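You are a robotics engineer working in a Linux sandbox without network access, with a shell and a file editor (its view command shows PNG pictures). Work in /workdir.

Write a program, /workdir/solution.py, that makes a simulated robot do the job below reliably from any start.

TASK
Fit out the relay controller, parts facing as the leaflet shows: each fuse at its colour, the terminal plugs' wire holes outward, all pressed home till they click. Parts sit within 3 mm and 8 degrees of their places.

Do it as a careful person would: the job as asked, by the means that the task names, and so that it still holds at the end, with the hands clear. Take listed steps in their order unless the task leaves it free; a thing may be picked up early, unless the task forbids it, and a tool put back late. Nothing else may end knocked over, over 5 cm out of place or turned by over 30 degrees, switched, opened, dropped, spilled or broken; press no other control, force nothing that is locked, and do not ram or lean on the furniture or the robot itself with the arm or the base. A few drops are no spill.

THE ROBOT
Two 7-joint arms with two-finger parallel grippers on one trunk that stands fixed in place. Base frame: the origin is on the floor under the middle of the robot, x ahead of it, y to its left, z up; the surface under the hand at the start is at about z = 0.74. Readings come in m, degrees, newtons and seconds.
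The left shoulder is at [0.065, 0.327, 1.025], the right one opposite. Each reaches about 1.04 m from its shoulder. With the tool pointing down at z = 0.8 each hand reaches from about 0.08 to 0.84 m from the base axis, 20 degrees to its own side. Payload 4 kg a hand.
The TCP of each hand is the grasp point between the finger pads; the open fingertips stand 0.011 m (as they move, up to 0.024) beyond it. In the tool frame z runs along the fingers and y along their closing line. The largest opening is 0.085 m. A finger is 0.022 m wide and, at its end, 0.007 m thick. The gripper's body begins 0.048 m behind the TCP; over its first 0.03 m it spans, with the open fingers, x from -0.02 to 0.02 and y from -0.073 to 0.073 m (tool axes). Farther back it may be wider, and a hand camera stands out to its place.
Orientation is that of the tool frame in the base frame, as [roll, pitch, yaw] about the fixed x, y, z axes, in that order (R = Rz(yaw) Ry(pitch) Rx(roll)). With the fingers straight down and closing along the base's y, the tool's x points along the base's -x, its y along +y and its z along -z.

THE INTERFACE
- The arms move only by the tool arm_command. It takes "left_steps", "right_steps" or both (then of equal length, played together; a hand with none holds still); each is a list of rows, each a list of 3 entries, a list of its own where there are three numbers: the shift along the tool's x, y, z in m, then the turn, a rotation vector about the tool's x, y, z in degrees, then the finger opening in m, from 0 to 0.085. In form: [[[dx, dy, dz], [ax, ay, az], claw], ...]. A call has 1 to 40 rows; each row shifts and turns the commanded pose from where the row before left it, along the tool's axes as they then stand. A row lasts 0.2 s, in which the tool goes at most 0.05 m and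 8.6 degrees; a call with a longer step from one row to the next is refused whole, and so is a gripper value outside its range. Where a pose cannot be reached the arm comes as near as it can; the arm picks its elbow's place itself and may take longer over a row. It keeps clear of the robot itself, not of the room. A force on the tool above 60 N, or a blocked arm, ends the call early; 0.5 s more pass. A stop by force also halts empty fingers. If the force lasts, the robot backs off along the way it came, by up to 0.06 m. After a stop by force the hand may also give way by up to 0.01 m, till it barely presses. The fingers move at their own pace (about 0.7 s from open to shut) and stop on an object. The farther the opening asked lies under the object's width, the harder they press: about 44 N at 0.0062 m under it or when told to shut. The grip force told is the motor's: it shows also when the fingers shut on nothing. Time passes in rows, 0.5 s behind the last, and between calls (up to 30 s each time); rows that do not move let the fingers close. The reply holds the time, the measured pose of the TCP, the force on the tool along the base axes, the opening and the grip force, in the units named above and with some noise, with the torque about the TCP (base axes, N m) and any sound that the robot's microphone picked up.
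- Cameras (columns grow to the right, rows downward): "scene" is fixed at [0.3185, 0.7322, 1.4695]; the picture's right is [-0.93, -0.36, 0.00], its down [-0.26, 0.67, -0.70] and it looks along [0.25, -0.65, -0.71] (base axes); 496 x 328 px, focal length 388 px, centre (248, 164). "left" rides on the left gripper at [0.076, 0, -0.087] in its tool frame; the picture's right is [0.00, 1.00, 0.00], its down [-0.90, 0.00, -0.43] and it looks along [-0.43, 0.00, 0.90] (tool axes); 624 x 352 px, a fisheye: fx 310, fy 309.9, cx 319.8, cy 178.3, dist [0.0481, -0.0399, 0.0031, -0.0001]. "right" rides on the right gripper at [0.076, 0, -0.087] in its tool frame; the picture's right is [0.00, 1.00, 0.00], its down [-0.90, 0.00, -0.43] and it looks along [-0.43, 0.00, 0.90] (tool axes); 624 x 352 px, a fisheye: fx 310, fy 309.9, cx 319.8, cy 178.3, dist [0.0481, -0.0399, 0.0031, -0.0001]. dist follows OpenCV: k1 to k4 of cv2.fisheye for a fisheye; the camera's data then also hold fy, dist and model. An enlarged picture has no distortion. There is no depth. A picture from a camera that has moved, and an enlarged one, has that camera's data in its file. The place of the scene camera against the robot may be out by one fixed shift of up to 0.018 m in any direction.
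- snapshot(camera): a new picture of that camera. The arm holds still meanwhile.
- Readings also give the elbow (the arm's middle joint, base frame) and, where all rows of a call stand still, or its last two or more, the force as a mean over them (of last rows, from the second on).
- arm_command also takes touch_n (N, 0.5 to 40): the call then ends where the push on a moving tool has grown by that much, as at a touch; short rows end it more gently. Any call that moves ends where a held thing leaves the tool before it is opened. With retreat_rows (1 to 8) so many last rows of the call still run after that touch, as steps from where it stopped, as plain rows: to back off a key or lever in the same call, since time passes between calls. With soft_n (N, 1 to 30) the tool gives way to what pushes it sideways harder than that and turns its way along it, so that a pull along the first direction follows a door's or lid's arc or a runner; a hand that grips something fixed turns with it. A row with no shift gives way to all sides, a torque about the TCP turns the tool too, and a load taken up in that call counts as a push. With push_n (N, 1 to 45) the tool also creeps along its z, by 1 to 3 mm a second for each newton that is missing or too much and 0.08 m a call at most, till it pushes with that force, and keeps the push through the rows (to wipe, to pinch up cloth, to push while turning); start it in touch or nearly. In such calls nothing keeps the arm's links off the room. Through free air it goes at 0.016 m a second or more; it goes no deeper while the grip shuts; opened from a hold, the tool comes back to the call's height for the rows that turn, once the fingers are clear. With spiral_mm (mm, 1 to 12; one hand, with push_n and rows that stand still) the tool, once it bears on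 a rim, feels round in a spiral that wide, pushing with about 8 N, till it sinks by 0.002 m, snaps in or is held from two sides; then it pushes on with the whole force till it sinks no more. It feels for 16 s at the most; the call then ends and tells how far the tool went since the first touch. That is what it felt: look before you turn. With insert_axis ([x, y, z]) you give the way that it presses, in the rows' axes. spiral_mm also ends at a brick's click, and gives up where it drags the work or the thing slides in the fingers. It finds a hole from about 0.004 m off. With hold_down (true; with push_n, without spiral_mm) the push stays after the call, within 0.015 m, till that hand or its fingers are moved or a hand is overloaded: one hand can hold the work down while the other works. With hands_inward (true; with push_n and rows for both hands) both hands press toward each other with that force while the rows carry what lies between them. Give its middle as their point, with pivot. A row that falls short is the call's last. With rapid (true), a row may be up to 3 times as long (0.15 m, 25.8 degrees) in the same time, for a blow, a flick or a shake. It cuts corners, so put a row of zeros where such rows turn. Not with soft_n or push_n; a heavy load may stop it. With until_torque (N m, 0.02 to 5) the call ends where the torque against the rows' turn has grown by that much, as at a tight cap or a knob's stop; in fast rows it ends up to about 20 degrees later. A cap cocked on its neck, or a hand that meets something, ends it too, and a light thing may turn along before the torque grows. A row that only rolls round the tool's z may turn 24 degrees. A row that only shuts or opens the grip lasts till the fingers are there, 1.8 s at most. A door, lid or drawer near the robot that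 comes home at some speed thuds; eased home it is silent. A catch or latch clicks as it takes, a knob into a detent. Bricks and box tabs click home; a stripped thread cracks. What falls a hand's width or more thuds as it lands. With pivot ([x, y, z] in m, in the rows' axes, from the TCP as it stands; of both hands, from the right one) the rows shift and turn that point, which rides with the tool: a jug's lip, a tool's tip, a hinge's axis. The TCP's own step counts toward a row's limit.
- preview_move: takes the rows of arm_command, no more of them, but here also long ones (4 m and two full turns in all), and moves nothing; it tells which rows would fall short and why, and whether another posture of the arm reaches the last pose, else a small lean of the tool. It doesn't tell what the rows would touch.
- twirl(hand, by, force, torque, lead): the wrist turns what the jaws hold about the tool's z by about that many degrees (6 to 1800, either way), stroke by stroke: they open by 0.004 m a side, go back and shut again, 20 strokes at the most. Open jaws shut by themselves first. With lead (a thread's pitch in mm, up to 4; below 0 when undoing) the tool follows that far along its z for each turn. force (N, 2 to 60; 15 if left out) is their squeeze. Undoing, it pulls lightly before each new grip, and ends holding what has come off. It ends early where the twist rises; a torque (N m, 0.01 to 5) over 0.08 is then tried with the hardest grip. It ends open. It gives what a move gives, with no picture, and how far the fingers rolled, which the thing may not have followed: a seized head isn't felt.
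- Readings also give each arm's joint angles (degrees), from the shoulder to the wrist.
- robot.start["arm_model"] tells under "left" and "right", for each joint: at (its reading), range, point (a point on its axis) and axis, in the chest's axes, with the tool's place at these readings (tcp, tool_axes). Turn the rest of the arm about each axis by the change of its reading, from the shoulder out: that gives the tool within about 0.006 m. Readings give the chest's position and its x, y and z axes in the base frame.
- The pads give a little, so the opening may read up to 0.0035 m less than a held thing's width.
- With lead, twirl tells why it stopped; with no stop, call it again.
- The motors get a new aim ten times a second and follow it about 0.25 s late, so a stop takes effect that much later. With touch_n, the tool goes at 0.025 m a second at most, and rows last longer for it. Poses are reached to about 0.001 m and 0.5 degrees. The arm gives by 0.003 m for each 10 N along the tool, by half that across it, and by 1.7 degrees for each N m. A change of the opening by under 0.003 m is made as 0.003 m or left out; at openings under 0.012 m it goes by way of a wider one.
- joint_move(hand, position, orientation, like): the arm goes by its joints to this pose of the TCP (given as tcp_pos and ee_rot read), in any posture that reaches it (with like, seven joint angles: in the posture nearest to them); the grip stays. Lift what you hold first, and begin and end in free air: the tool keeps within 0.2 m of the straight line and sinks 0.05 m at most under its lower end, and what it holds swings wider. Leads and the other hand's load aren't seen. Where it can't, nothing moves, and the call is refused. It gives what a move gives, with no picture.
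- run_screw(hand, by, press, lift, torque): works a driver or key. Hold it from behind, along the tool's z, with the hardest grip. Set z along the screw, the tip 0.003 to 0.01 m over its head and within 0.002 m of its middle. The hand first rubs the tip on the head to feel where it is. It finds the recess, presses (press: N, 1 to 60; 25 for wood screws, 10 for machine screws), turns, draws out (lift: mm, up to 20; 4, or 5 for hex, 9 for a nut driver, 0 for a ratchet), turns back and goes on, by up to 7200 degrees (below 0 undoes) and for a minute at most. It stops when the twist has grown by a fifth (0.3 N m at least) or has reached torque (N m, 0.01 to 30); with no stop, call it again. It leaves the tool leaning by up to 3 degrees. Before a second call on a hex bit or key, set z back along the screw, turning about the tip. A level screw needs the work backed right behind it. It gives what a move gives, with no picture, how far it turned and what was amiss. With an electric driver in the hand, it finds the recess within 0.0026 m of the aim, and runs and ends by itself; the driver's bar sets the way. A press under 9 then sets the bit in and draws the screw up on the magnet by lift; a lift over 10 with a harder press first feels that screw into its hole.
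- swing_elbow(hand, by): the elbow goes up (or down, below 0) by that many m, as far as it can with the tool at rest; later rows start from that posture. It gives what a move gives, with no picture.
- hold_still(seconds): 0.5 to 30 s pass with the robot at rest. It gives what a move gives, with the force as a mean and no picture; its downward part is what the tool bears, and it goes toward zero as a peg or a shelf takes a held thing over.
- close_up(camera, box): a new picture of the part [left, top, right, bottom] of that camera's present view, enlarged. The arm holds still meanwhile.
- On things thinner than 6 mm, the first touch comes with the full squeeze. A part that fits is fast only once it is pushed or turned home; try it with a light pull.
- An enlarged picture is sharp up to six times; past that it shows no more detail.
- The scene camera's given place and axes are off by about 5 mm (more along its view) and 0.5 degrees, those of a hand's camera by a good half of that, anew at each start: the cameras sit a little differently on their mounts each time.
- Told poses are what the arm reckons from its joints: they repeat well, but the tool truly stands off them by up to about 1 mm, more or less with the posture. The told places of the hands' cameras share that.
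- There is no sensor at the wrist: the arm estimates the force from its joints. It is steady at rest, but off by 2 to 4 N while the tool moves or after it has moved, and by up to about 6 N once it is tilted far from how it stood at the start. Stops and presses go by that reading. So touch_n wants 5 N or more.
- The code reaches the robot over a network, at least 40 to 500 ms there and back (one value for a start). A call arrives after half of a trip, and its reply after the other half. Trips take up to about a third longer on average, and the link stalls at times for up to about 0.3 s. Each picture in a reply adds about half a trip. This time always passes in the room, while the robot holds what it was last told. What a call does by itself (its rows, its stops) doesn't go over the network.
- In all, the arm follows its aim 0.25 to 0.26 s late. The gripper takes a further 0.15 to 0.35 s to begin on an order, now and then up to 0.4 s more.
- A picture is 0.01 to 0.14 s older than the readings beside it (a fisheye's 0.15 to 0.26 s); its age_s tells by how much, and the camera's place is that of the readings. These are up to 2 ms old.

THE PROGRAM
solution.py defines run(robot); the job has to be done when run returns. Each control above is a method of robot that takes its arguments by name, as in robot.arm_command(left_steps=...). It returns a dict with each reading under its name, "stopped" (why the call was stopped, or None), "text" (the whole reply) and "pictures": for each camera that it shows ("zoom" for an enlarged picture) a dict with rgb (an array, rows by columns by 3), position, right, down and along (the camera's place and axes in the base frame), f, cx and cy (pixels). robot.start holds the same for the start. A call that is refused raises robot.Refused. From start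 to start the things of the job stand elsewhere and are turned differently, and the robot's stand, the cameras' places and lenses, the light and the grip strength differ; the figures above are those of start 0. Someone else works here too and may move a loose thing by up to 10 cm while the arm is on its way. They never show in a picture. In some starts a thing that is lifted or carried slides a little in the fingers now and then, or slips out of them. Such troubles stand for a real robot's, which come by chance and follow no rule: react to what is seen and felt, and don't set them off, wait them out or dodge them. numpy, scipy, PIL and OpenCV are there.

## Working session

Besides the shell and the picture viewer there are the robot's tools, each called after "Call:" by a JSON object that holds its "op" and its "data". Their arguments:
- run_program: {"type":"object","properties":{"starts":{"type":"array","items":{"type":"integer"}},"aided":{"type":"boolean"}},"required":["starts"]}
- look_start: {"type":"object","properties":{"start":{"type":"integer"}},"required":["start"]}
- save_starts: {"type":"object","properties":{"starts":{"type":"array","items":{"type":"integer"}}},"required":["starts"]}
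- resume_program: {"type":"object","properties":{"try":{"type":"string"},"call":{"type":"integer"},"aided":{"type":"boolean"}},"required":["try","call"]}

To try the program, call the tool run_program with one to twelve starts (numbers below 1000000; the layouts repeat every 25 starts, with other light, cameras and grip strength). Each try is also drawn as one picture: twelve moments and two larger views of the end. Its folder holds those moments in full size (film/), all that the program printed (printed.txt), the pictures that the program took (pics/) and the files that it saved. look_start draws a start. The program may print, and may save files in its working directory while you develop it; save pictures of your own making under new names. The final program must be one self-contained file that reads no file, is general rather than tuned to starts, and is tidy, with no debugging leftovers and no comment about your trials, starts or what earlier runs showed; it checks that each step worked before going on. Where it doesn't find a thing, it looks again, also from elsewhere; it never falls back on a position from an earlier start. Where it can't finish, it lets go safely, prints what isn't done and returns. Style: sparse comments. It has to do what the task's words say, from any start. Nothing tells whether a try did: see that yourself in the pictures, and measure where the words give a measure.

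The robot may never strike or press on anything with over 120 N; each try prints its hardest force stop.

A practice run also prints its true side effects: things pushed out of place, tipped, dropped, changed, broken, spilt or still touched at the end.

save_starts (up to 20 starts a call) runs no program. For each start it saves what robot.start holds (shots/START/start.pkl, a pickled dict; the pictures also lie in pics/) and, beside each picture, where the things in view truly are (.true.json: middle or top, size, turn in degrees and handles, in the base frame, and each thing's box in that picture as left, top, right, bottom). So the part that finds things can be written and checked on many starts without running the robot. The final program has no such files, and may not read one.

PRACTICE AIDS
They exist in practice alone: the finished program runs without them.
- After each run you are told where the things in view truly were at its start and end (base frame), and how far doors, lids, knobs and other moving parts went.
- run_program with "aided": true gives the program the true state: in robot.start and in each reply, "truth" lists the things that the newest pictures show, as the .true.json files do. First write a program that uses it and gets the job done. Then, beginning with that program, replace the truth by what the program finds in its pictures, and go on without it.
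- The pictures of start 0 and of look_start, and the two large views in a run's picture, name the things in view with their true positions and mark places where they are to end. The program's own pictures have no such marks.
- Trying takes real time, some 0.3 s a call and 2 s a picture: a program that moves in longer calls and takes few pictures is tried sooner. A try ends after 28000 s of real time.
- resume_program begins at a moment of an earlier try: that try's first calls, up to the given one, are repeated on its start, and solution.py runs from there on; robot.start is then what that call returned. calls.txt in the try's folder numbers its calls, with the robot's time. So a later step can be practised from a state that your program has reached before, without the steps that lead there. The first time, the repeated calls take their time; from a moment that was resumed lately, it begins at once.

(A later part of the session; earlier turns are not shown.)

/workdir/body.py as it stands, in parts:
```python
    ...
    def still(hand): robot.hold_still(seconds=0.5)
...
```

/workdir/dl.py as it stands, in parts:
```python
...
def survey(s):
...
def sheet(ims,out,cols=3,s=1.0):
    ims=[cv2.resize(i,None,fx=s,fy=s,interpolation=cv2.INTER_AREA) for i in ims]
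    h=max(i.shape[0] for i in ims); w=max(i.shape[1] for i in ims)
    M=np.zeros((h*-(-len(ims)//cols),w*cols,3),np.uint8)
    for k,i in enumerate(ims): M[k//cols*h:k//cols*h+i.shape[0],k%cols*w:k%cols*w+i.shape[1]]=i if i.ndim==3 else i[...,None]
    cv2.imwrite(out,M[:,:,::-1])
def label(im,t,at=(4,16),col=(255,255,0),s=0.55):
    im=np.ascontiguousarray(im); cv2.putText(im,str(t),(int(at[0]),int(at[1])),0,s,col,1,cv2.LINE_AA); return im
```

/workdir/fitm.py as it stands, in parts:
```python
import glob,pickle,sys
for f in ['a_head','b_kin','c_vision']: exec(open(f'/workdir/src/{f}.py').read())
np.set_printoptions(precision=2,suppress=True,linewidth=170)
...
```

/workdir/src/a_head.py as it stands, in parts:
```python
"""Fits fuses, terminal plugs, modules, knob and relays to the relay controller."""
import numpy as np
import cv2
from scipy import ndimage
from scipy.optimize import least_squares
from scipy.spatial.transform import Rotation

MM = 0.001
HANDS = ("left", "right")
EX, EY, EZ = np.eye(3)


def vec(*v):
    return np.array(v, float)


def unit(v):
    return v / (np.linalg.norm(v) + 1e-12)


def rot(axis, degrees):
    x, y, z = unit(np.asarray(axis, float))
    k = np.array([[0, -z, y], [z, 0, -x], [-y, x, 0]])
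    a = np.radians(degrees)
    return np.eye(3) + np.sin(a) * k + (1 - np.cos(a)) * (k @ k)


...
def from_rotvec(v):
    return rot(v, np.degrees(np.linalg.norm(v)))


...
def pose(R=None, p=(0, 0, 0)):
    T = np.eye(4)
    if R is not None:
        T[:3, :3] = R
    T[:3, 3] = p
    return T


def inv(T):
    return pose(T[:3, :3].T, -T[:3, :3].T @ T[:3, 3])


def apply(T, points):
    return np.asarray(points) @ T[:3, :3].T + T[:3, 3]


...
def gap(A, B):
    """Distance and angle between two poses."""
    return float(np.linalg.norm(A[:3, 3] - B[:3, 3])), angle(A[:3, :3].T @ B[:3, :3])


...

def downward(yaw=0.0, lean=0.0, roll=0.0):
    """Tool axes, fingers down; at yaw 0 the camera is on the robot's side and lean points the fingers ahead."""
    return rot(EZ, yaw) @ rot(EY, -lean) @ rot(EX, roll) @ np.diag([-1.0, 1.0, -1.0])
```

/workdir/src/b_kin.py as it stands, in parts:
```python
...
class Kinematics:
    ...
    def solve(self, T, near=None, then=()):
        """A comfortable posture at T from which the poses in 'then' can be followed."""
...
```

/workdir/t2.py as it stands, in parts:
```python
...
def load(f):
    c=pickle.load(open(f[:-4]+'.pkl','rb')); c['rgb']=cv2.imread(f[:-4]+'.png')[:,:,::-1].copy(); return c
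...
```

View /workdir/v/a.png

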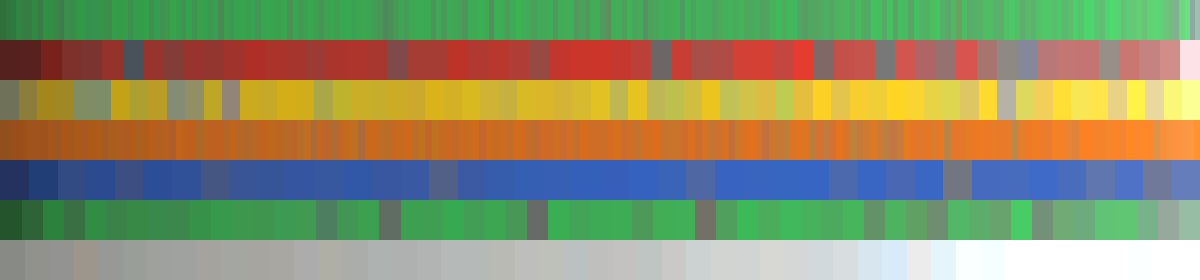

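```bash
cd /workdir && cp src/c_vision.py old_vision.py && sed -i "s#for f in \['a_head','b_kin','c_vision'\]: exec(open(f'/workdir/src/{f}.py').read())#for f in ['src/a_head','src/b_kin','old_vision']: exec(open(f'/workdir/{f}.py').read())#" fitm.py
cat > src/c_shapes.py <<'E'


# ---------------------------------------------------------------- shapes

def block(stuff, size, z, at=(0, 0), bevel=0.0):
    """A box, or with one number for its size an upright cylinder, in mm; without thickness it is a mark."""
    half = np.broadcast_to(size, 2) / 2
    return stuff, MM * np.array([[*(at - half), z[0]], [*(at + half), z[-1]]]), np.isscalar(size), bevel * MM


def slabs(origins, directions, boxes):
    """Where each ray enters and leaves each box, axis by axis."""
    slope = 1 / np.where(np.abs(directions) < 1e-9, 1e-9, directions)[:, None]
    origins = np.broadcast_to(origins, directions.shape)[:, None]
    a, b = (boxes[:, 0] - origins) * slope, (boxes[:, 1] - origins) * slope
    return np.minimum(a, b), np.maximum(a, b)


def hidden(points, eye, screens):
    """Which points lie behind the screens, each a pose with its boxes."""
    out = np.zeros(len(points), bool)
    for T, boxes in screens:
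        local = apply(inv(T), points)
        enter, leave = slabs(local, apply(inv(T), eye) - local, boxes)
        out |= (np.maximum(enter.max(2), 0) < np.minimum(leave.min(2), 1)).any(1)
    return out


def corners(boxes):
    pick = np.array([[i, j, k] for i in (0, 1) for j in (0, 1) for k in (0, 1)])
    return boxes[:, pick, np.arange(3)]


def spaced(lo, hi, step):
    return np.linspace(lo, hi, 1 + int(np.ceil((hi - lo) / step - 1e-6)))


def grid(*axes):
    return np.stack(np.meshgrid(*axes, indexing="ij"), -1)


def box_skin(box, step):
    """Points all over a box, with their normals."""
    points, normals = [], []
    for k in range(3):
        for side in (0, 1):
            face = grid(*(box[side, i:i + 1] if i == k else spaced(*box[:, i], step) for i in range(3))).reshape(-1, 3)
            points.append(face)
            normals.append(np.tile(np.eye(3)[k] * (2 * side - 1), (len(face), 1)))
    return np.vstack(points), np.vstack(normals)


class Shape:
    """Blocks, with points along their edges."""

    def __init__(self, blocks, spacing=1.0):
        stuffs, self.boxes, self.round, bevels = (np.array(c) for c in zip(*blocks))
        self.stuffs = np.array([STUFFS.index(s) for s in stuffs])
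        self.solid = (self.boxes[:, 1] > self.boxes[:, 0]).all(1)
        self.lo, self.hi = self.boxes[:, 0].min(0), self.boxes[:, 1].max(0)
        self.middle, self.reach = (self.lo + self.hi) / 2, np.linalg.norm(self.hi - self.lo) / 2
        sizes = self.boxes[:, 1] - self.boxes[:, 0]
        trim = np.minimum(0.1 * MM + 0.45 * bevels[:, None], sizes / 3) + 0.15 * sizes * np.outer(self.round, EX + EY)
        self.cores = (self.boxes + np.stack([trim, -trim], 1))[self.solid]
        lines = []
        for box, is_round, bevel in zip(self.boxes, self.round, bevels):
            lines += (self.cylinder_lines if is_round else self.box_lines)(box.mean(0), (box[1] - box[0]) / 2, bevel)
        start, end, n1, n2, bevel, flank = (np.array(c) for c in zip(*lines))
        lengths = np.linalg.norm(end - start, axis=1)
        counts = np.maximum(1, lengths / (spacing * MM)).astype(int)
        line = np.repeat(np.arange(len(counts)), counts)
        share = np.concatenate([(np.arange(n) + 0.75) / (n + 0.5) for n in counts])[:, None]
        points, directions = start[line] + share * (end - start)[line], ((end - start) / lengths[:, None])[line]
        self.edges = points, directions, n1[line], n2[line], bevel[line], flank[line]
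        self.skins = {}

    def box_lines(self, centre, half, bevel):
        lines, half = [], half - bevel
        face = (half == 0) * np.sign(centre - self.middle)
        for k in np.flatnonzero(half):
            d, a, b = np.roll(np.eye(3), -k, 0)
            for n1, n2 in ((a, b), (-a, -b)) + (() if face.any() else ((a, -b), (-a, b))):
                mid = centre + half * (n1 + n2)
                lines.append((mid - half * d, mid + half * d, *((face, face) if face.any() else (n1, n2)), bevel, 0))
        return lines

    @staticmethod
    def cylinder_lines(centre, half, bevel):
        lines = [(centre - half * EZ, centre + half * EZ, EX, EX, half[0], s) for s in (1, -1) if half[2]]
        for a in np.linspace(0, 2 * np.pi, int(np.clip(half[0] * 5000, 8, 48)), endpoint=False):
            out = vec(np.cos(a), np.sin(a), 0)
            for up in (EZ, -EZ) if half[2] else (EZ,):
                mid, along = centre + (half - bevel) * (out + up), np.cross(EZ, out) * 0.2 * MM
                lines.append((mid - along, mid + along, out if half[2] else up, up, bevel, 0))
        return lines

    def outline(self, eye):
        """The edge points that face the eye, their directions, and which are mere creases."""
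        p, d, n1, n2, bevel, flank = self.edges
        sight = unit(eye - p)
        c1, c2 = (sight * n1).sum(1), (sight * n2).sum(1)
        across = unit(np.cross(d, sight))
        across *= np.where(flank != 0, flank, np.sign((across * (n1 + n2)).sum(1)))[:, None]
        crease = (np.minimum(c1, c2) > 0) & (flank == 0)
        p = p + bevel[:, None] * np.where(crease[:, None], (n1 + n2) * 0.7071, across)
        facing = (flank != 0) | np.where(crease, np.minimum(c1, c2) > 0.12, np.maximum(c1, c2) > 0.02)
        i = np.flatnonzero(facing & (np.abs((d * sight).sum(1)) < 0.97))
        i = i[~hidden(p[i], eye, [(np.eye(4), self.cores)])]
        return p[i], d[i], crease[i] & (n1 != n2).any(1)[i]

    def cast(self, origins, directions):
        """How far each ray goes and which stuff it meets; -1 for none."""
        boxes = self.boxes + np.outer(~self.solid, (-2e-5, 2e-5))[:, :, None]
        enter, leave = slabs(origins, directions, boxes)
        for i in np.flatnonzero(self.round):
            o, d = (origins - boxes[i].mean(0))[..., :2], directions[:, :2]
            a, b = (d * d).sum(1) + 1e-12, (o * d).sum(1)
            root = b * b - a * ((o * o).sum(-1) - (np.ptp(boxes[i, :, 0]) / 2) ** 2)
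            half = np.where(root > 0, np.sqrt(np.abs(root)), -1.0)
            enter[:, i, :2], leave[:, i, :2] = ((-b - half) / a)[:, None], ((half - b) / a)[:, None]
        way = np.where(enter.max(2) < leave.min(2), enter.max(2), np.inf)
        return way.min(1), np.where(np.isfinite(way.min(1)), self.stuffs[way.argmin(1)], -1)

    def skin(self, step):
        """Points all over the outside, their normals and their stuffs."""
        if step not in self.skins:
            pieces = []
            for i in np.flatnonzero(self.solid):
                box = self.boxes[i]
                p, n = box_skin(box, step)
                if self.round[i]:
                    out = (p - box.mean(0)) * (EX + EY)
                    p = p - out + unit(out) * np.abs(out).max(1, keepdims=True)
                    n = np.where(n[:, 2:] == 0, unit(out), n)
                outside = self.depth(p + n * 1e-4, self.cores - vec(1, -1)[:, None] * 1e-4) <= 0
                pieces.append((p[outside], n[outside], np.full(outside.sum(), self.stuffs[i])))
            self.skins[step] = [np.concatenate(c) for c in zip(*pieces)]
        return self.skins[step]

    def depth(self, points, boxes=None):
        """How deep the points lie in a block, counted from its sides or top; below 0 outside."""
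        boxes = self.boxes[self.solid] if boxes is None else boxes
        over = points[:, None] - boxes[:, 0]
        over[..., 2] = np.where(over[..., 2] > 0, np.inf, over[..., 2])
        return np.minimum(over, boxes[:, 1] - points[:, None]).min(2).max(1)
E
python3 - <<'E'
import re
s=open('/workdir/src/a_head.py').read()
s=s.replace("return v / (np.linalg.norm(v) + 1e-12)","return v / (np.linalg.norm(v, axis=-1, keepdims=True) + 1e-12)")
s=s.replace('''import numpy as np
import cv2
from scipy import ndimage
from scipy.optimize import least_squares
from scipy.spatial.transform import Rotation
''','''from functools import cache, cached_property

import cv2
import numpy as np
from scipy import ndimage
from scipy.spatial import ConvexHull
from scipy.spatial.transform import Rotation
''')
s=s.replace('''EX, EY, EZ = np.eye(3)
''','''EX, EY, EZ = np.eye(3)
TABLE = 0.74

# Each stuff's colour, how much its brightness varies and how glossy it is.
PALETTE = {
    "mat": ((130, 155, 168), 0.3, 0.0), "grey": ((140, 139, 135), 0.3, 0.0), "black": ((36, 36, 36), 0.5, 0.1),
    "paper": ((200, 192, 175), 0.2, 0.0), "metal": ((175, 175, 172), 0.5, 0.5), "laminate": ((32, 96, 50), 0.3, 0.4),
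    "red": ((160, 42, 36), 0.45, 0.2), "blue": ((45, 78, 150), 0.5, 0.15), "yellow": ((205, 170, 35), 0.45, 0.2),
    "green": ((55, 150, 72), 0.35, 0.2), "orange": ((200, 102, 28), 0.35, 0.2), "purple": ((88, 42, 128), 0.35, 0.2),
    "olive": ((135, 150, 90), 0.3, 0.5),
}
STUFFS = list(PALETTE)
''')
s=s.replace('''def downward(''','''def toward(a, b):
    """The smallest turn that takes direction a to direction b."""
    axis = np.cross(a, b)
    if np.linalg.norm(axis) < 1e-6:
        axis = np.cross(a, np.eye(3)[np.abs(a).argmin()])
    return rot(axis, np.degrees(np.arccos(np.clip(unit(a) @ unit(b), -1, 1))))


def downward(''')
open('/workdir/src/a_head.py','w').write(s)
E
rm src/c_vision.py
cat > src/d_things.py <<'E'


# ---------------------------------------------------------------- the parts and the furniture

class Kind:
    """A sort of part; its origin is where it rests on its socket, z up."""

    def __init__(self, blocks, turns=(0,), spacing=0.7):
        self.shape, self.turns = Shape(blocks, spacing), [pose(rot(EZ, a)) for a in turns]
        self.colour = self.shape.stuffs[0]
        self.stuffs = np.unique(self.shape.stuffs)
        self.cell = self.shape.reach / 9
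        self.tenon, self.top = -self.shape.lo[2], self.shape.hi[2]

    @cached_property
    def hull(self):
        points = self.shape.skin(2.5 * MM)[0]
        return points[ConvexHull(points).vertices]

    @cached_property
    def body(self):
        points = self.shape.skin(4 * MM)[0]
        return points[points[:, 2] > -1e-6]

    @cached_property
    def rests(self):
        """The part's directions that can point up while it lies still."""
        boxes = self.shape.boxes
        centre = np.average(boxes.mean(1), 0, np.prod(boxes[:, 1] - boxes[:, 0], 1))
        ups = [EZ]
        for up in -ConvexHull(self.hull).equations[:, :3]:
            heights = self.hull @ up
            feet = ((self.hull - centre) @ toward(EZ, up))[heights < heights.min() + 0.2 * MM, :2]
            stands = ConvexHull(feet, qhull_options="QJ").equations[:, 2].max() < -0.3 * MM
            if stands and (np.array(ups) @ up).max() < 0.999:
                ups.append(up)
        return np.array(ups)

    @cached_property
    def templates(self):
        """Lines of sight all round, and for each the share of every stuff in a grid of cells."""
        k = np.arange(240) + 0.5
        z, a = 1 - k / 120, k * 2.39996
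        sights = np.stack([np.sqrt(1 - z * z) * np.cos(a), np.sqrt(1 - z * z) * np.sin(a), z], 1)
        frames = np.array([toward(EZ, s) for s in sights])
        steps = (np.arange(38) - 18.5) * self.cell / 2
        rays = grid(steps, steps, [-0.1]).reshape(-1, 3)
        met = np.array([self.shape.cast(self.shape.middle + rays @ F.T, np.tile(F[:, 2], (len(rays), 1)))[1] for F in frames])
        shares = (met.reshape(-1, 19, 2, 19, 2, 1) == self.stuffs).mean((2, 4), dtype=np.float32)
        return frames, shares.reshape(len(frames), -1)

    @cached_property
    def area(self):
        return self.templates[1].sum(1).mean() * self.cell ** 2

    def apart(self, A, B):
        """Distance and angle between two poses, alike turns of the part not counted."""
        return (np.linalg.norm(apply(A, self.shape.middle) - apply(B, self.shape.middle)),
                min(gap(A @ S, B)[1] for S in self.turns))


def module(colour, size, *blocks):
    return Kind([block(colour, size, (0, 1.6), bevel=0.2), block("black", (20, 8), (-9, 0)), *blocks])


FUSE_COLOURS = ("red", "blue", "yellow", "green")
PARTS = {f"{c} fuse": Kind([block(c, (18.4, 4.9), (0, 10.3), bevel=0.4), block(c, (19.1, 5.3), (10.3, 12.4), bevel=0.4),
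                            *(block("metal", (5.3, 0.9), (-6.5, 0), (x, 0)) for x in (-4.7, 4.7))], (0, 180), 0.5)
         for c in FUSE_COLOURS}
PARTS["plug"] = Kind([block("green", (21.1, 12.5), (0, 14), bevel=0.5), block("green", (19, 7), (-8, 0), bevel=0.4),
                      *(block("metal", 3.6, (14,), (x, 0.4)) for x in (-7.5, -2.5, 2.5, 7.5)),
                      *(block("black", (3.6, 0), (2.5, 9.5), (x, -6.25)) for x in (-7.5, -2.5, 2.5, 7.5))], spacing=0.6)
PARTS["display module"] = module("blue", (48, 30), block("black", (44, 20), (1.6, 9.5), (0, -3), 0.3),
                                 block("olive", (39, 15), (9.5,), (0, -3)), block("metal", (22, 3), (1.6, 5.4), (0, 11), 0.3))
PARTS["control module"] = module("purple", (50, 28), block("metal", (20.2, 20.2), (1.6, 9.4), (-13, 0), 0.3),
                                 block("black", (14, 12), (1.6, 2.8), (12, 0)))
PARTS["radio module"] = module("red", (30, 28), block("metal", (18.2, 20.2), (1.6, 9.6), (-3, 0), 0.3),
                               block("orange", 5, (1.6, 20), (11, 9), 0.3))
PARTS["knob"] = Kind([block("metal", 19, (0, 11), bevel=0.2), block("metal", 18, (11, 15.7), bevel=1),
                      block("metal", 13, (15.7,))], range(0, 360, 15))
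PARTS["relay"] = Kind([block("orange", (21, 27), (3, 31), bevel=1), block("black", (21, 26.7), (0, 3), bevel=0.3),
                       *(block("yellow", (4.9, 1.3), (-9, 0), (x, y)) for x in (-5.2, 5.2) for y in (-7, 7))], (0, 180))

# The board's origin is the middle of its top; its plugs' side is -y.
COLUMNS = (-98, -57, -16, 25)
MODULE_PLACES = {"display module": (86, 46), "control module": (86, -2), "radio module": (68, -50)}
BOARD_HEIGHT = 12.6 * MM
BOARD = Shape([
    block("laminate", (249.6, 149.6), (-1.6, 0)), block("grey", (283, 160), (-12.6, -9.6)),
    *(block("black", (25, 31), (0, 11), (x, 38), 0.5) for x in COLUMNS),
    *(block("black", (24, 10), (0, 8.5), (x, -10), 0.5) for x in COLUMNS),
    *(block("paper", (22.4, 7.3), (0,), (x, -23)) for x in COLUMNS),
    *(block("green", (25.6, 13.5), (0, 10), (x, -54), 0.3) for x in COLUMNS),
    *(block("laminate", (20.7, 8.8), (10,), (x, -54)) for x in COLUMNS),
    *(block("black", (26.4, 14.5), (0, 10), at, 0.3) for at in MODULE_PLACES.values()),
    block("metal", (13, 13), (0, 5.8), (108, -50)), block("metal", 6, (5.8, 19.5), (108, -50))], 2)
RACKS = [Shape([block("grey", (196, width), (0, height), bevel=0.3),
                *(block("black", pocket, (height,), (x, 0)) for x in places)], 2)
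         for width, height, pocket, places in (
             (29, 11.5, (15.8, 2), (-72, -24, 24, 72)), (33, 13, (20.8, 8.8), (-72, -24, 24, 72)),
             (42.5, 14.5, (17.2, 16), (-72, -24, 24, 72)), (48.6, 13.5, (21.7, 9.9), (-67, 6, 71)))]
E
cat > src/e_pictures.py <<'E'


# ---------------------------------------------------------------- pictures

def sample(image, uv, how=cv2.INTER_LINEAR):
    flat = np.asarray(uv, np.float32).reshape(-1, 2)
    padded = np.zeros((-(-len(flat) // 512) * 512 or 512, 2), np.float32)
    padded[:len(flat)] = flat
    out = cv2.remap(image, padded.reshape(-1, 512, 2), None, how, borderMode=cv2.BORDER_REPLICATE)
    return out.reshape(len(padded), -1)[:len(flat)].reshape(np.shape(uv)[:-1] + image.shape[2:])


def camera_pose(picture):
    R = np.stack([picture["right"], picture["down"], picture["along"]], 1)
    return pose(Rotation.from_matrix(R).as_matrix(), picture["position"])


LEVELS = np.linspace(np.log(12), np.log(267), 48)


@cache
def likelihoods():
    """For each colour, in steps of its logarithm, how likely each stuff is to show it."""
    def split(tone):
        return tone - tone.mean(-1, keepdims=True), tone.mean(-1)
    tint, light = split(grid(LEVELS, LEVELS, LEVELS).reshape(-1, 3).astype(np.float32))
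    table = np.zeros((len(light), len(STUFFS)), np.float32)
    for k, (colour, spread, gloss) in enumerate(PALETTE.values()):
        for shade, share in ((1, 0.8), (0.5, 0.2)):
            for white, weight in ((0, 1), (20, gloss + 0.1), (50, gloss), (100, gloss / 2), (220, gloss / 4)):
                centre, level = split(np.log(np.minimum(vec(*colour) * shade + white, 255) + 12))
                strength = np.linalg.norm(centre)
                along = (tint - centre) @ unit(centre)
                wide, narrow = 0.045 + 0.16 * strength, 0.045 + 0.06 * strength
                off = ((tint - centre) ** 2).sum(1) - along ** 2
                far = (along / wide) ** 2 + off / narrow ** 2 + ((light - level) / spread) ** 2
                table[:, k] += share * weight / (wide * narrow * spread) * (1 + far / 8) ** -6
        table[:, k] /= table[:, k].sum()
    return np.log(table * len(light) + 0.3)


class View:
    """A pinhole picture, its camera's pose, and the screens that ride in front of that camera."""

    def __init__(self, picture, shift=np.zeros(3), gain=np.ones(3), screens=()):
        self.f, self.centre = picture["f"], vec(picture["cx"], picture["cy"]) - 0.5
        self.size = vec(*picture["rgb"].shape[1::-1])
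        self.T = camera_pose(picture) @ pose(p=shift)
        self.rgb = cv2.GaussianBlur(picture["rgb"], (0, 0), 0.7)
        self.gain, self.screens = gain, list(screens)

    @property
    def eye(self):
        return self.T[:3, 3]

    def project(self, points):
        p = apply(inv(self.T), points)
        return self.centre + self.f * p[..., :2] / np.maximum(p[..., 2:], 0.01)

    def shows(self, uv, border=3):
        return ((uv >= border) & (uv <= self.size - 1 - border)).all(-1)

    def on_level(self, uv, z):
        m = (np.asarray(uv, float) - self.centre) / self.f
        d = np.concatenate([m, np.ones_like(m[..., :1])], -1) @ self.T[:3, :3].T
        return self.eye + d * (z - self.eye[2]) / np.minimum(d[..., 2:], -1e-3)

    def scale(self, point):
        """Pixels to a metre at that point."""
        return self.f / max(apply(inv(self.T), point)[2], 0.01)

    def tone(self, uv):
        return np.log(sample(self.rgb, uv).astype(np.float32) + 12)

    def stuffs(self, uv):
        """The log-likelihood of each stuff at these pixels."""
        rgb = sample(self.rgb, uv)
        tone = np.log(rgb * np.where(rgb.min(-1, keepdims=True) > 225, 1, self.gain) + 12)
        i = np.clip((tone - LEVELS[0]) / (LEVELS[1] - LEVELS[0]) + 0.5, 0, 47).astype(int)
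        return likelihoods()[i @ (48 * 48, 48, 1)]


class Edges:
    """The edges in one picture that lie near those of a posed shape."""

    def __init__(self, shape, T, view, reach, screens=(), most=500):
        p, d, crease = shape.outline(apply(inv(T), view.eye))
        uv = view.project(apply(T, p))
        i = np.flatnonzero(view.shows(uv))
        i = i[~hidden(apply(T, p[i]), view.eye, [*screens, *view.screens])]
        self.share = len(i) / max(len(p), 1)
        i = i[::1 + len(i) // most]
        self.view, self.points, uv = view, p[i], uv[i]
        along = unit(view.project(apply(T, p[i] + d[i] * 1e-4)) - uv)
        self.normal = along[:, ::-1] * vec(-1, 1)
        self.scale = view.scale(apply(T, p[i].mean(0) if len(i) else shape.middle))
        pixels = max(2.0, reach * self.scale)
        pitch = max(0.7, pixels / 12)
        t = np.arange(-np.ceil(pixels / pitch) - 3, np.ceil(pixels / pitch) + 4) * pitch
        spread = vec(-1, 0, 1) * max(1.2, 0.35 * MM * self.scale)
        taps = uv[:, None, None] + t[:, None, None] * self.normal[:, None, None] + spread[:, None] * along[:, None, None]
        change = ndimage.gaussian_filter1d(view.tone(taps).mean(2), max(0.8, 0.08 * MM * self.scale / pitch), 1, 1)
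        force = np.linalg.norm(change - 0.6 * change.mean(2, keepdims=True), axis=2)[:, 2:-2]
        force, t = force * max(2.0, 0.3 * MM * self.scale / pitch), t[2:-2]
        peak = (force[:, 1:-1] >= force[:, :-2]) & (force[:, 1:-1] > force[:, 2:])
        merit = peak * np.tanh(force[:, 1:-1] / 0.25) * np.exp(-(t[1:-1] / pixels) ** 2)
        k, rows = merit.argmax(1) + 1, np.arange(len(i))
        a, b, c = force[rows, k - 1], force[rows, k], force[rows, k + 1]
        offset = t[k] + pitch * np.clip((a - c) / (2 * np.minimum(a - 2 * b + c, -1e-9)), -1, 1)
        self.found, self.miss = uv + offset[:, None] * self.normal, offset / self.scale
        self.trust = np.where(crease[i], 0.5, 1.0)
        self.weight = self.trust * peak[rows, k - 1] * np.clip((b - 0.012) / 0.06, 0, 1)

    def errors(self, T):
        return ((self.view.project(apply(T, self.points)) - self.found) * self.normal).sum(1) / self.scale

    def match(self):
        """The share of the shape's edges that the picture shows in their places."""
        within = max(0.35 * MM, 1.1 / self.scale)
        return (self.weight * np.exp(-(self.miss / within) ** 2)).sum() / (self.trust.sum() + 3)


def refine(shape, T, views, prior, reaches, screens=()):
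    """Lays the shape's edges on the pictures'; prior(T) gives a function that tells misfits in units of their spread."""
    for reach in reaches:
        edges = [Edges(shape, T, view, reach * MM, screens) for view in views]
        weights, misfits = np.concatenate([e.weight for e in edges]), prior(T)
        width = 0.45 * max(reach * MM, 1.5 / min(e.scale for e in edges))

        def moved(x):
            turn = from_rotvec(x[3:])
            return T @ pose(turn, x[:3] + shape.middle - turn @ shape.middle)

        def residuals(x):
            return np.concatenate([*(e.errors(moved(x)) / width for e in edges), misfits(moved(x)), x[:3] / 0.004, x[3:] / 0.15])
        x = np.zeros(6)
        first = residuals(x)
        J = np.stack([(residuals(1e-5 * e) - first) / 1e-5 for e in np.eye(6)], 1)
        for _ in range(3):
            r = first + J @ x
            w = np.ones(len(r))
            w[:len(weights)] = weights / (1 + r[:len(weights)] ** 2) ** 2
            x = x - np.linalg.solve((J.T * w) @ J, (J.T * w) @ r)
        T = moved(x)
    return T


def level_at(z, spread):
    """The prior of a thing that stands level with its origin at that height."""
    return lambda _: lambda T: np.r_[T[2, :2] / 1e-4, (T[2, 3] - z) / spread]
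E
cat > src/f_hand.py <<'E'


# ---------------------------------------------------------------- the gripper

PAD_HALF, PAD_LENGTH, WIDEST = 11 * MM, 37.5 * MM, 85 * MM


def fingertip(opening):
    """How far the fingertips stand beyond the TCP."""
    return np.sqrt(0.05715 ** 2 - (opening / 2 - 0.0049) ** 2) - 0.0325


def pad_outline(opening):
    """Points on the pads' outline as the hand's camera sees it, and directions that lead off the pads."""
    lines = (((-11, 0.1, -34), (-11, 0.1, -9), (0, -1, 0), 12), ((11, 6.45, -12), (11, 6.45, -7), (0, 1, 0), 6),
             ((10.6, 1.5, -2.5), (10.6, 5, -2.5), (0.85, 0, 0.53), 8), ((-11, 0.8, -36.7), (-11, 3, -36.7), (0, 0, -1), 6))
    points = np.vstack([np.linspace(a, b, n) for a, b, _, n in lines]) * MM + vec(0, opening / 2, fingertip(opening))
    outward = np.vstack([np.tile(d, (n, 1)) for _, _, d, n in lines])
    return np.vstack([points, points * vec(1, -1, 1)]), np.vstack([outward, outward * vec(1, -1, 1)])


def camera_shift(shots):
    """How far the camera truly sits from its told place, from views of its own fingers with tool pose and opening."""
    shift = np.zeros(3)
    for step, count in ((1.2, 8), (0.5, 4), (0.2, 4), (0.08, 4)):
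        steps = np.arange(-count, count + 1) * step * MM
        shifts = shift + grid(steps, steps, steps[::2] * 1.5).reshape(-1, 3)
        contrast = -0.002 * ((shifts / 0.004) ** 2).sum(1)
        for view, tool, opening in shots:
            points, outward = pad_outline(opening)
            moved = apply(tool, points) - (shifts @ view.T[:3, :3].T)[:, None]
            off = outward @ tool[:3, :3].T * max(step, 0.25) * MM
            outer, inner = (view.tone(view.project(moved + s * off)).mean(-1) for s in (1, -1))
            contrast += np.tanh(outer - inner).mean(1)
        shift = shifts[contrast.argmax()]
    return shift, contrast.max() / len(shots)
E
sed -i "s/^source('a_head'.*/source(*sorted(os.path.basename(f)[:-3] for f in glob.glob('\/workdir\/src\/*.py')))/" dl.py
cat > t4.py <<'E'
from dl import *
out={}; ims=[]
for s in range(25,49):
    D=survey(s)
    for h in HANDS:
        t=time.time(); shots=[(View(p),p['tool'],p['w']) for p in D['own'][h]]
        sh,c=camera_shift(shots); one=[camera_shift([x])[0]-sh for x in shots]
        near=[p for p in D['tiles'] if p['hand']==h and p['tool'][0,3]<.4]
        m=np.median(np.concatenate([p['rgb'][200::8,::8].reshape(-1,3) for p in near]),0); g=vec(*PALETTE['mat'][0])/m; g/=g.mean()
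        out[s,h]=sh,g
        if s<31: print(s,h,sh*1000,round(c,2),one[0]*1000,one[1]*1000,round(time.time()-t,2))
        out[s,h,'c']=c,np.array(one)
A=np.array([out[s,h][0] for s in range(25,49) for h in HANDS])*1000; print(A.mean(0),A.std(0),np.abs(A).max(0))
print(min(out[s,h,'c'][0] for s in range(25,49) for h in HANDS)); O=np.array([out[s,h,'c'][1] for s in range(25,49) for h in HANDS])*1000; print(O.mean(0),O.std(0))
pickle.dump(out,open('calib.pkl','wb'))
E
python3 t4.py
```

```text
25 left [-0.42 -3.02  4.8 ] 0.4 [-0.08  0.04  0.3 ] [ 0.04  0.12 -0.6 ] 0.13
25 right [3.3  1.7  3.24] 0.43 [ 0.   -0.2   0.12] [ 0.    0.08 -0.24] 0.12
26 left [-0.12 -2.04 -7.86] 0.38 [ 0.   -0.28  0.06] [ 0.    0.04 -0.24] 0.1
26 right [ 0.12 -0.22 -6.36] 0.43 [ 0.   -0.1   0.54] [0.   0.12 0.  ] 0.1
27 left [-1.78 -1.78 -4.08] 0.37 [0.08 0.   0.84] [ 0.    0.08 -0.12] 0.1
27 right [-2.28 -2.52 -1.26] 0.43 [ 0.   -0.08  0.42] [0.   0.12 0.  ] 0.13
28 left [-1.08 -3.22  0.  ] 0.43 [ 0.   -0.18  0.24] [0.   0.12 0.  ] 0.1
28 right [ 1.78  0.82 -1.26] 0.4 [0.   0.   0.12] [ 0.    0.08 -0.48] 0.1
29 left [0.   2.36 3.84] 0.39 [ 0.   -0.22  0.12] [ 0.    0.12 -0.24] 0.1
29 right [3.68 0.62 1.86] 0.39 [ 0.   -0.12  0.78] [-0.08  0.08 -0.12] 0.13
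30 left [ 0.    1.62 -3.6 ] 0.32 [0.6  0.98 2.94] [0.   0.06 0.  ] 0.1
30 right [-0.08 -1.4   4.5 ] 0.41 [ 0.   -0.22  0.24] [0.08 0.12 0.  ] 0.1
[0.16 0.31 0.4 ] [1.91 1.89 3.94] [ 4.8   4.8  10.14]
0.3181892229429245
[[ 0.02 -0.07  0.27]
 [ 0.01  0.12 -0.15]] [[0.1  0.28 0.73]
 [0.05 0.06 0.18]]
```

```bash
cd /workdir && cat >> dl.py <<'E'
def views(s,D=None):
    D=D or survey(s); C=pickle.load(open('/workdir/calib.pkl','rb')); V=[]
    for p in D['tiles']:
        v=View(p,*C[s,p['hand']]); v.hand=p['hand']; v.tool=p['tool']; V.append(v)
    return V,D
def draw(view,shape,T,screens=(),im=None,col=(255,0,255),r=12):
    im=view.rgb.copy() if im is None else im
    e=Edges(shape,T,view,0.0005,screens,most=3000); within=max(0.35*MM,1.1/e.scale)
    for u,w in zip(view.project(apply(T,e.points)),e.weight/e.trust*np.exp(-(e.miss/within)**2)):
        cv2.circle(im,tuple((u*16).round().astype(int)),r,col if w>0.4 else (255,255,0),-1,cv2.LINE_AA,4)
    return im
def crop(view,im,P,half,size=200):
    u=view.project(vec(*P)); k=size/(2*half*view.scale(vec(*P)))
    return cv2.warpAffine(im,np.array([[k,0,size/2-k*u[0]],[0,k,size/2-k*u[1]]]),(size,size),flags=cv2.INTER_LINEAR)
E
cat > t5.py <<'E'
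from dl import *
V,D=views(25)
ims=[]
for i in (4,5,10,11,12,13):
    v=V[i]; im=v.rgb.copy(); ims.append(label(im,i))
sheet(ims,'v/a.png',3,1)
E
python3 t5.py
```

```text
(no output)
```

View /workdir/v/a.png

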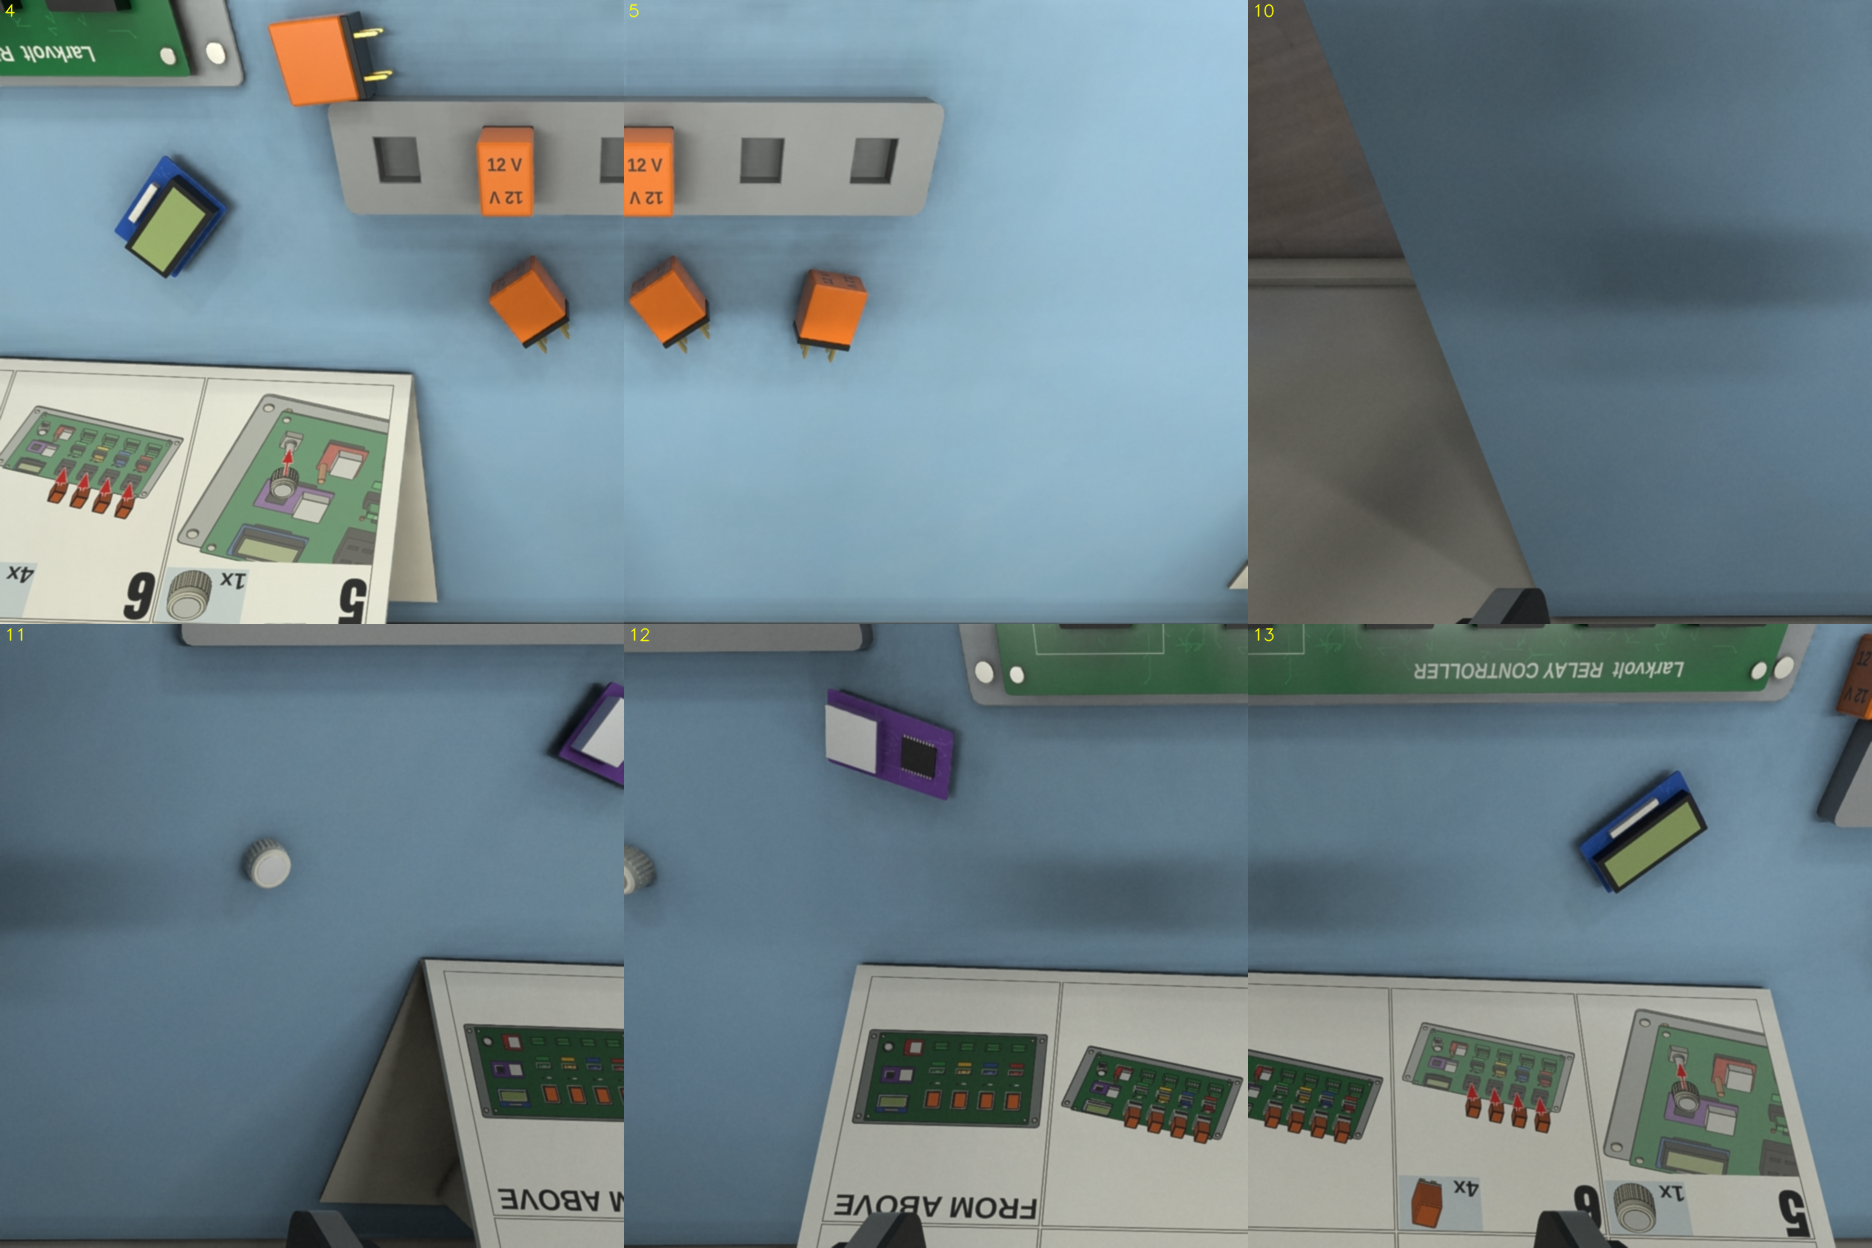

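```bash
cd /workdir && cat > t5.py <<'E'
from dl import *
V,D=views(25)
L=V[4].on_level(vec(412,375),.741); L2=V[13].on_level(vec(520,365),.741); R=V[12].on_level(vec(234,340),.741); R2=V[11].on_level(vec(424,335),.741)
print(L*1000,L2*1000,R*1000,R2*1000,np.linalg.norm(L-R),V[4].on_level(vec(436,602),.74)*1000,V[11].on_level(vec(320,577),.74)*1000)
def plane(v,a,b): return unit(np.cross(v.on_level(vec(*a),.74)-v.eye,v.on_level(vec(*b),.74)-v.eye))
for d in (np.cross(plane(V[4],(412,375),(388,623)),plane(V[13],(520,365),(585,623))),np.cross(plane(V[12],(234,340),(176,623)),plane(V[11],(424,335),(497,623)))): print(unit(d),np.degrees(np.arcsin(unit(d)[2])))
p=D['start']['pictures']['scene']; v=View(p)
im=cv2.resize(p['rgb'],None,fx=3,fy=3,interpolation=cv2.INTER_CUBIC); w=unit(L-R); b=np.cross(w,EZ)
for t in np.arange(0,.33,.02):
    for c in (L,R): cv2.circle(im,tuple(((v.project(c+t*(b*np.cos(np.radians(50))+EZ*np.sin(np.radians(50))))+.5)*3).astype(int)),2,(255,0,255),-1)
sheet([im],'v/a.png',1)
E
python3 t5.py
```

```text
[776.22 172.61 741.  ] [777.95 174.48 741.  ] [ 761.44 -249.55  741.  ] [ 759.52 -245.14  741.  ] 0.42242421077561687 [969.38 163.24 740.  ] [ 953.51 -251.95  740.  ]
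[ 0.5  -0.02  0.87] 60.022318644197625
[0.46 0.01 0.89] 62.386758154659084
```

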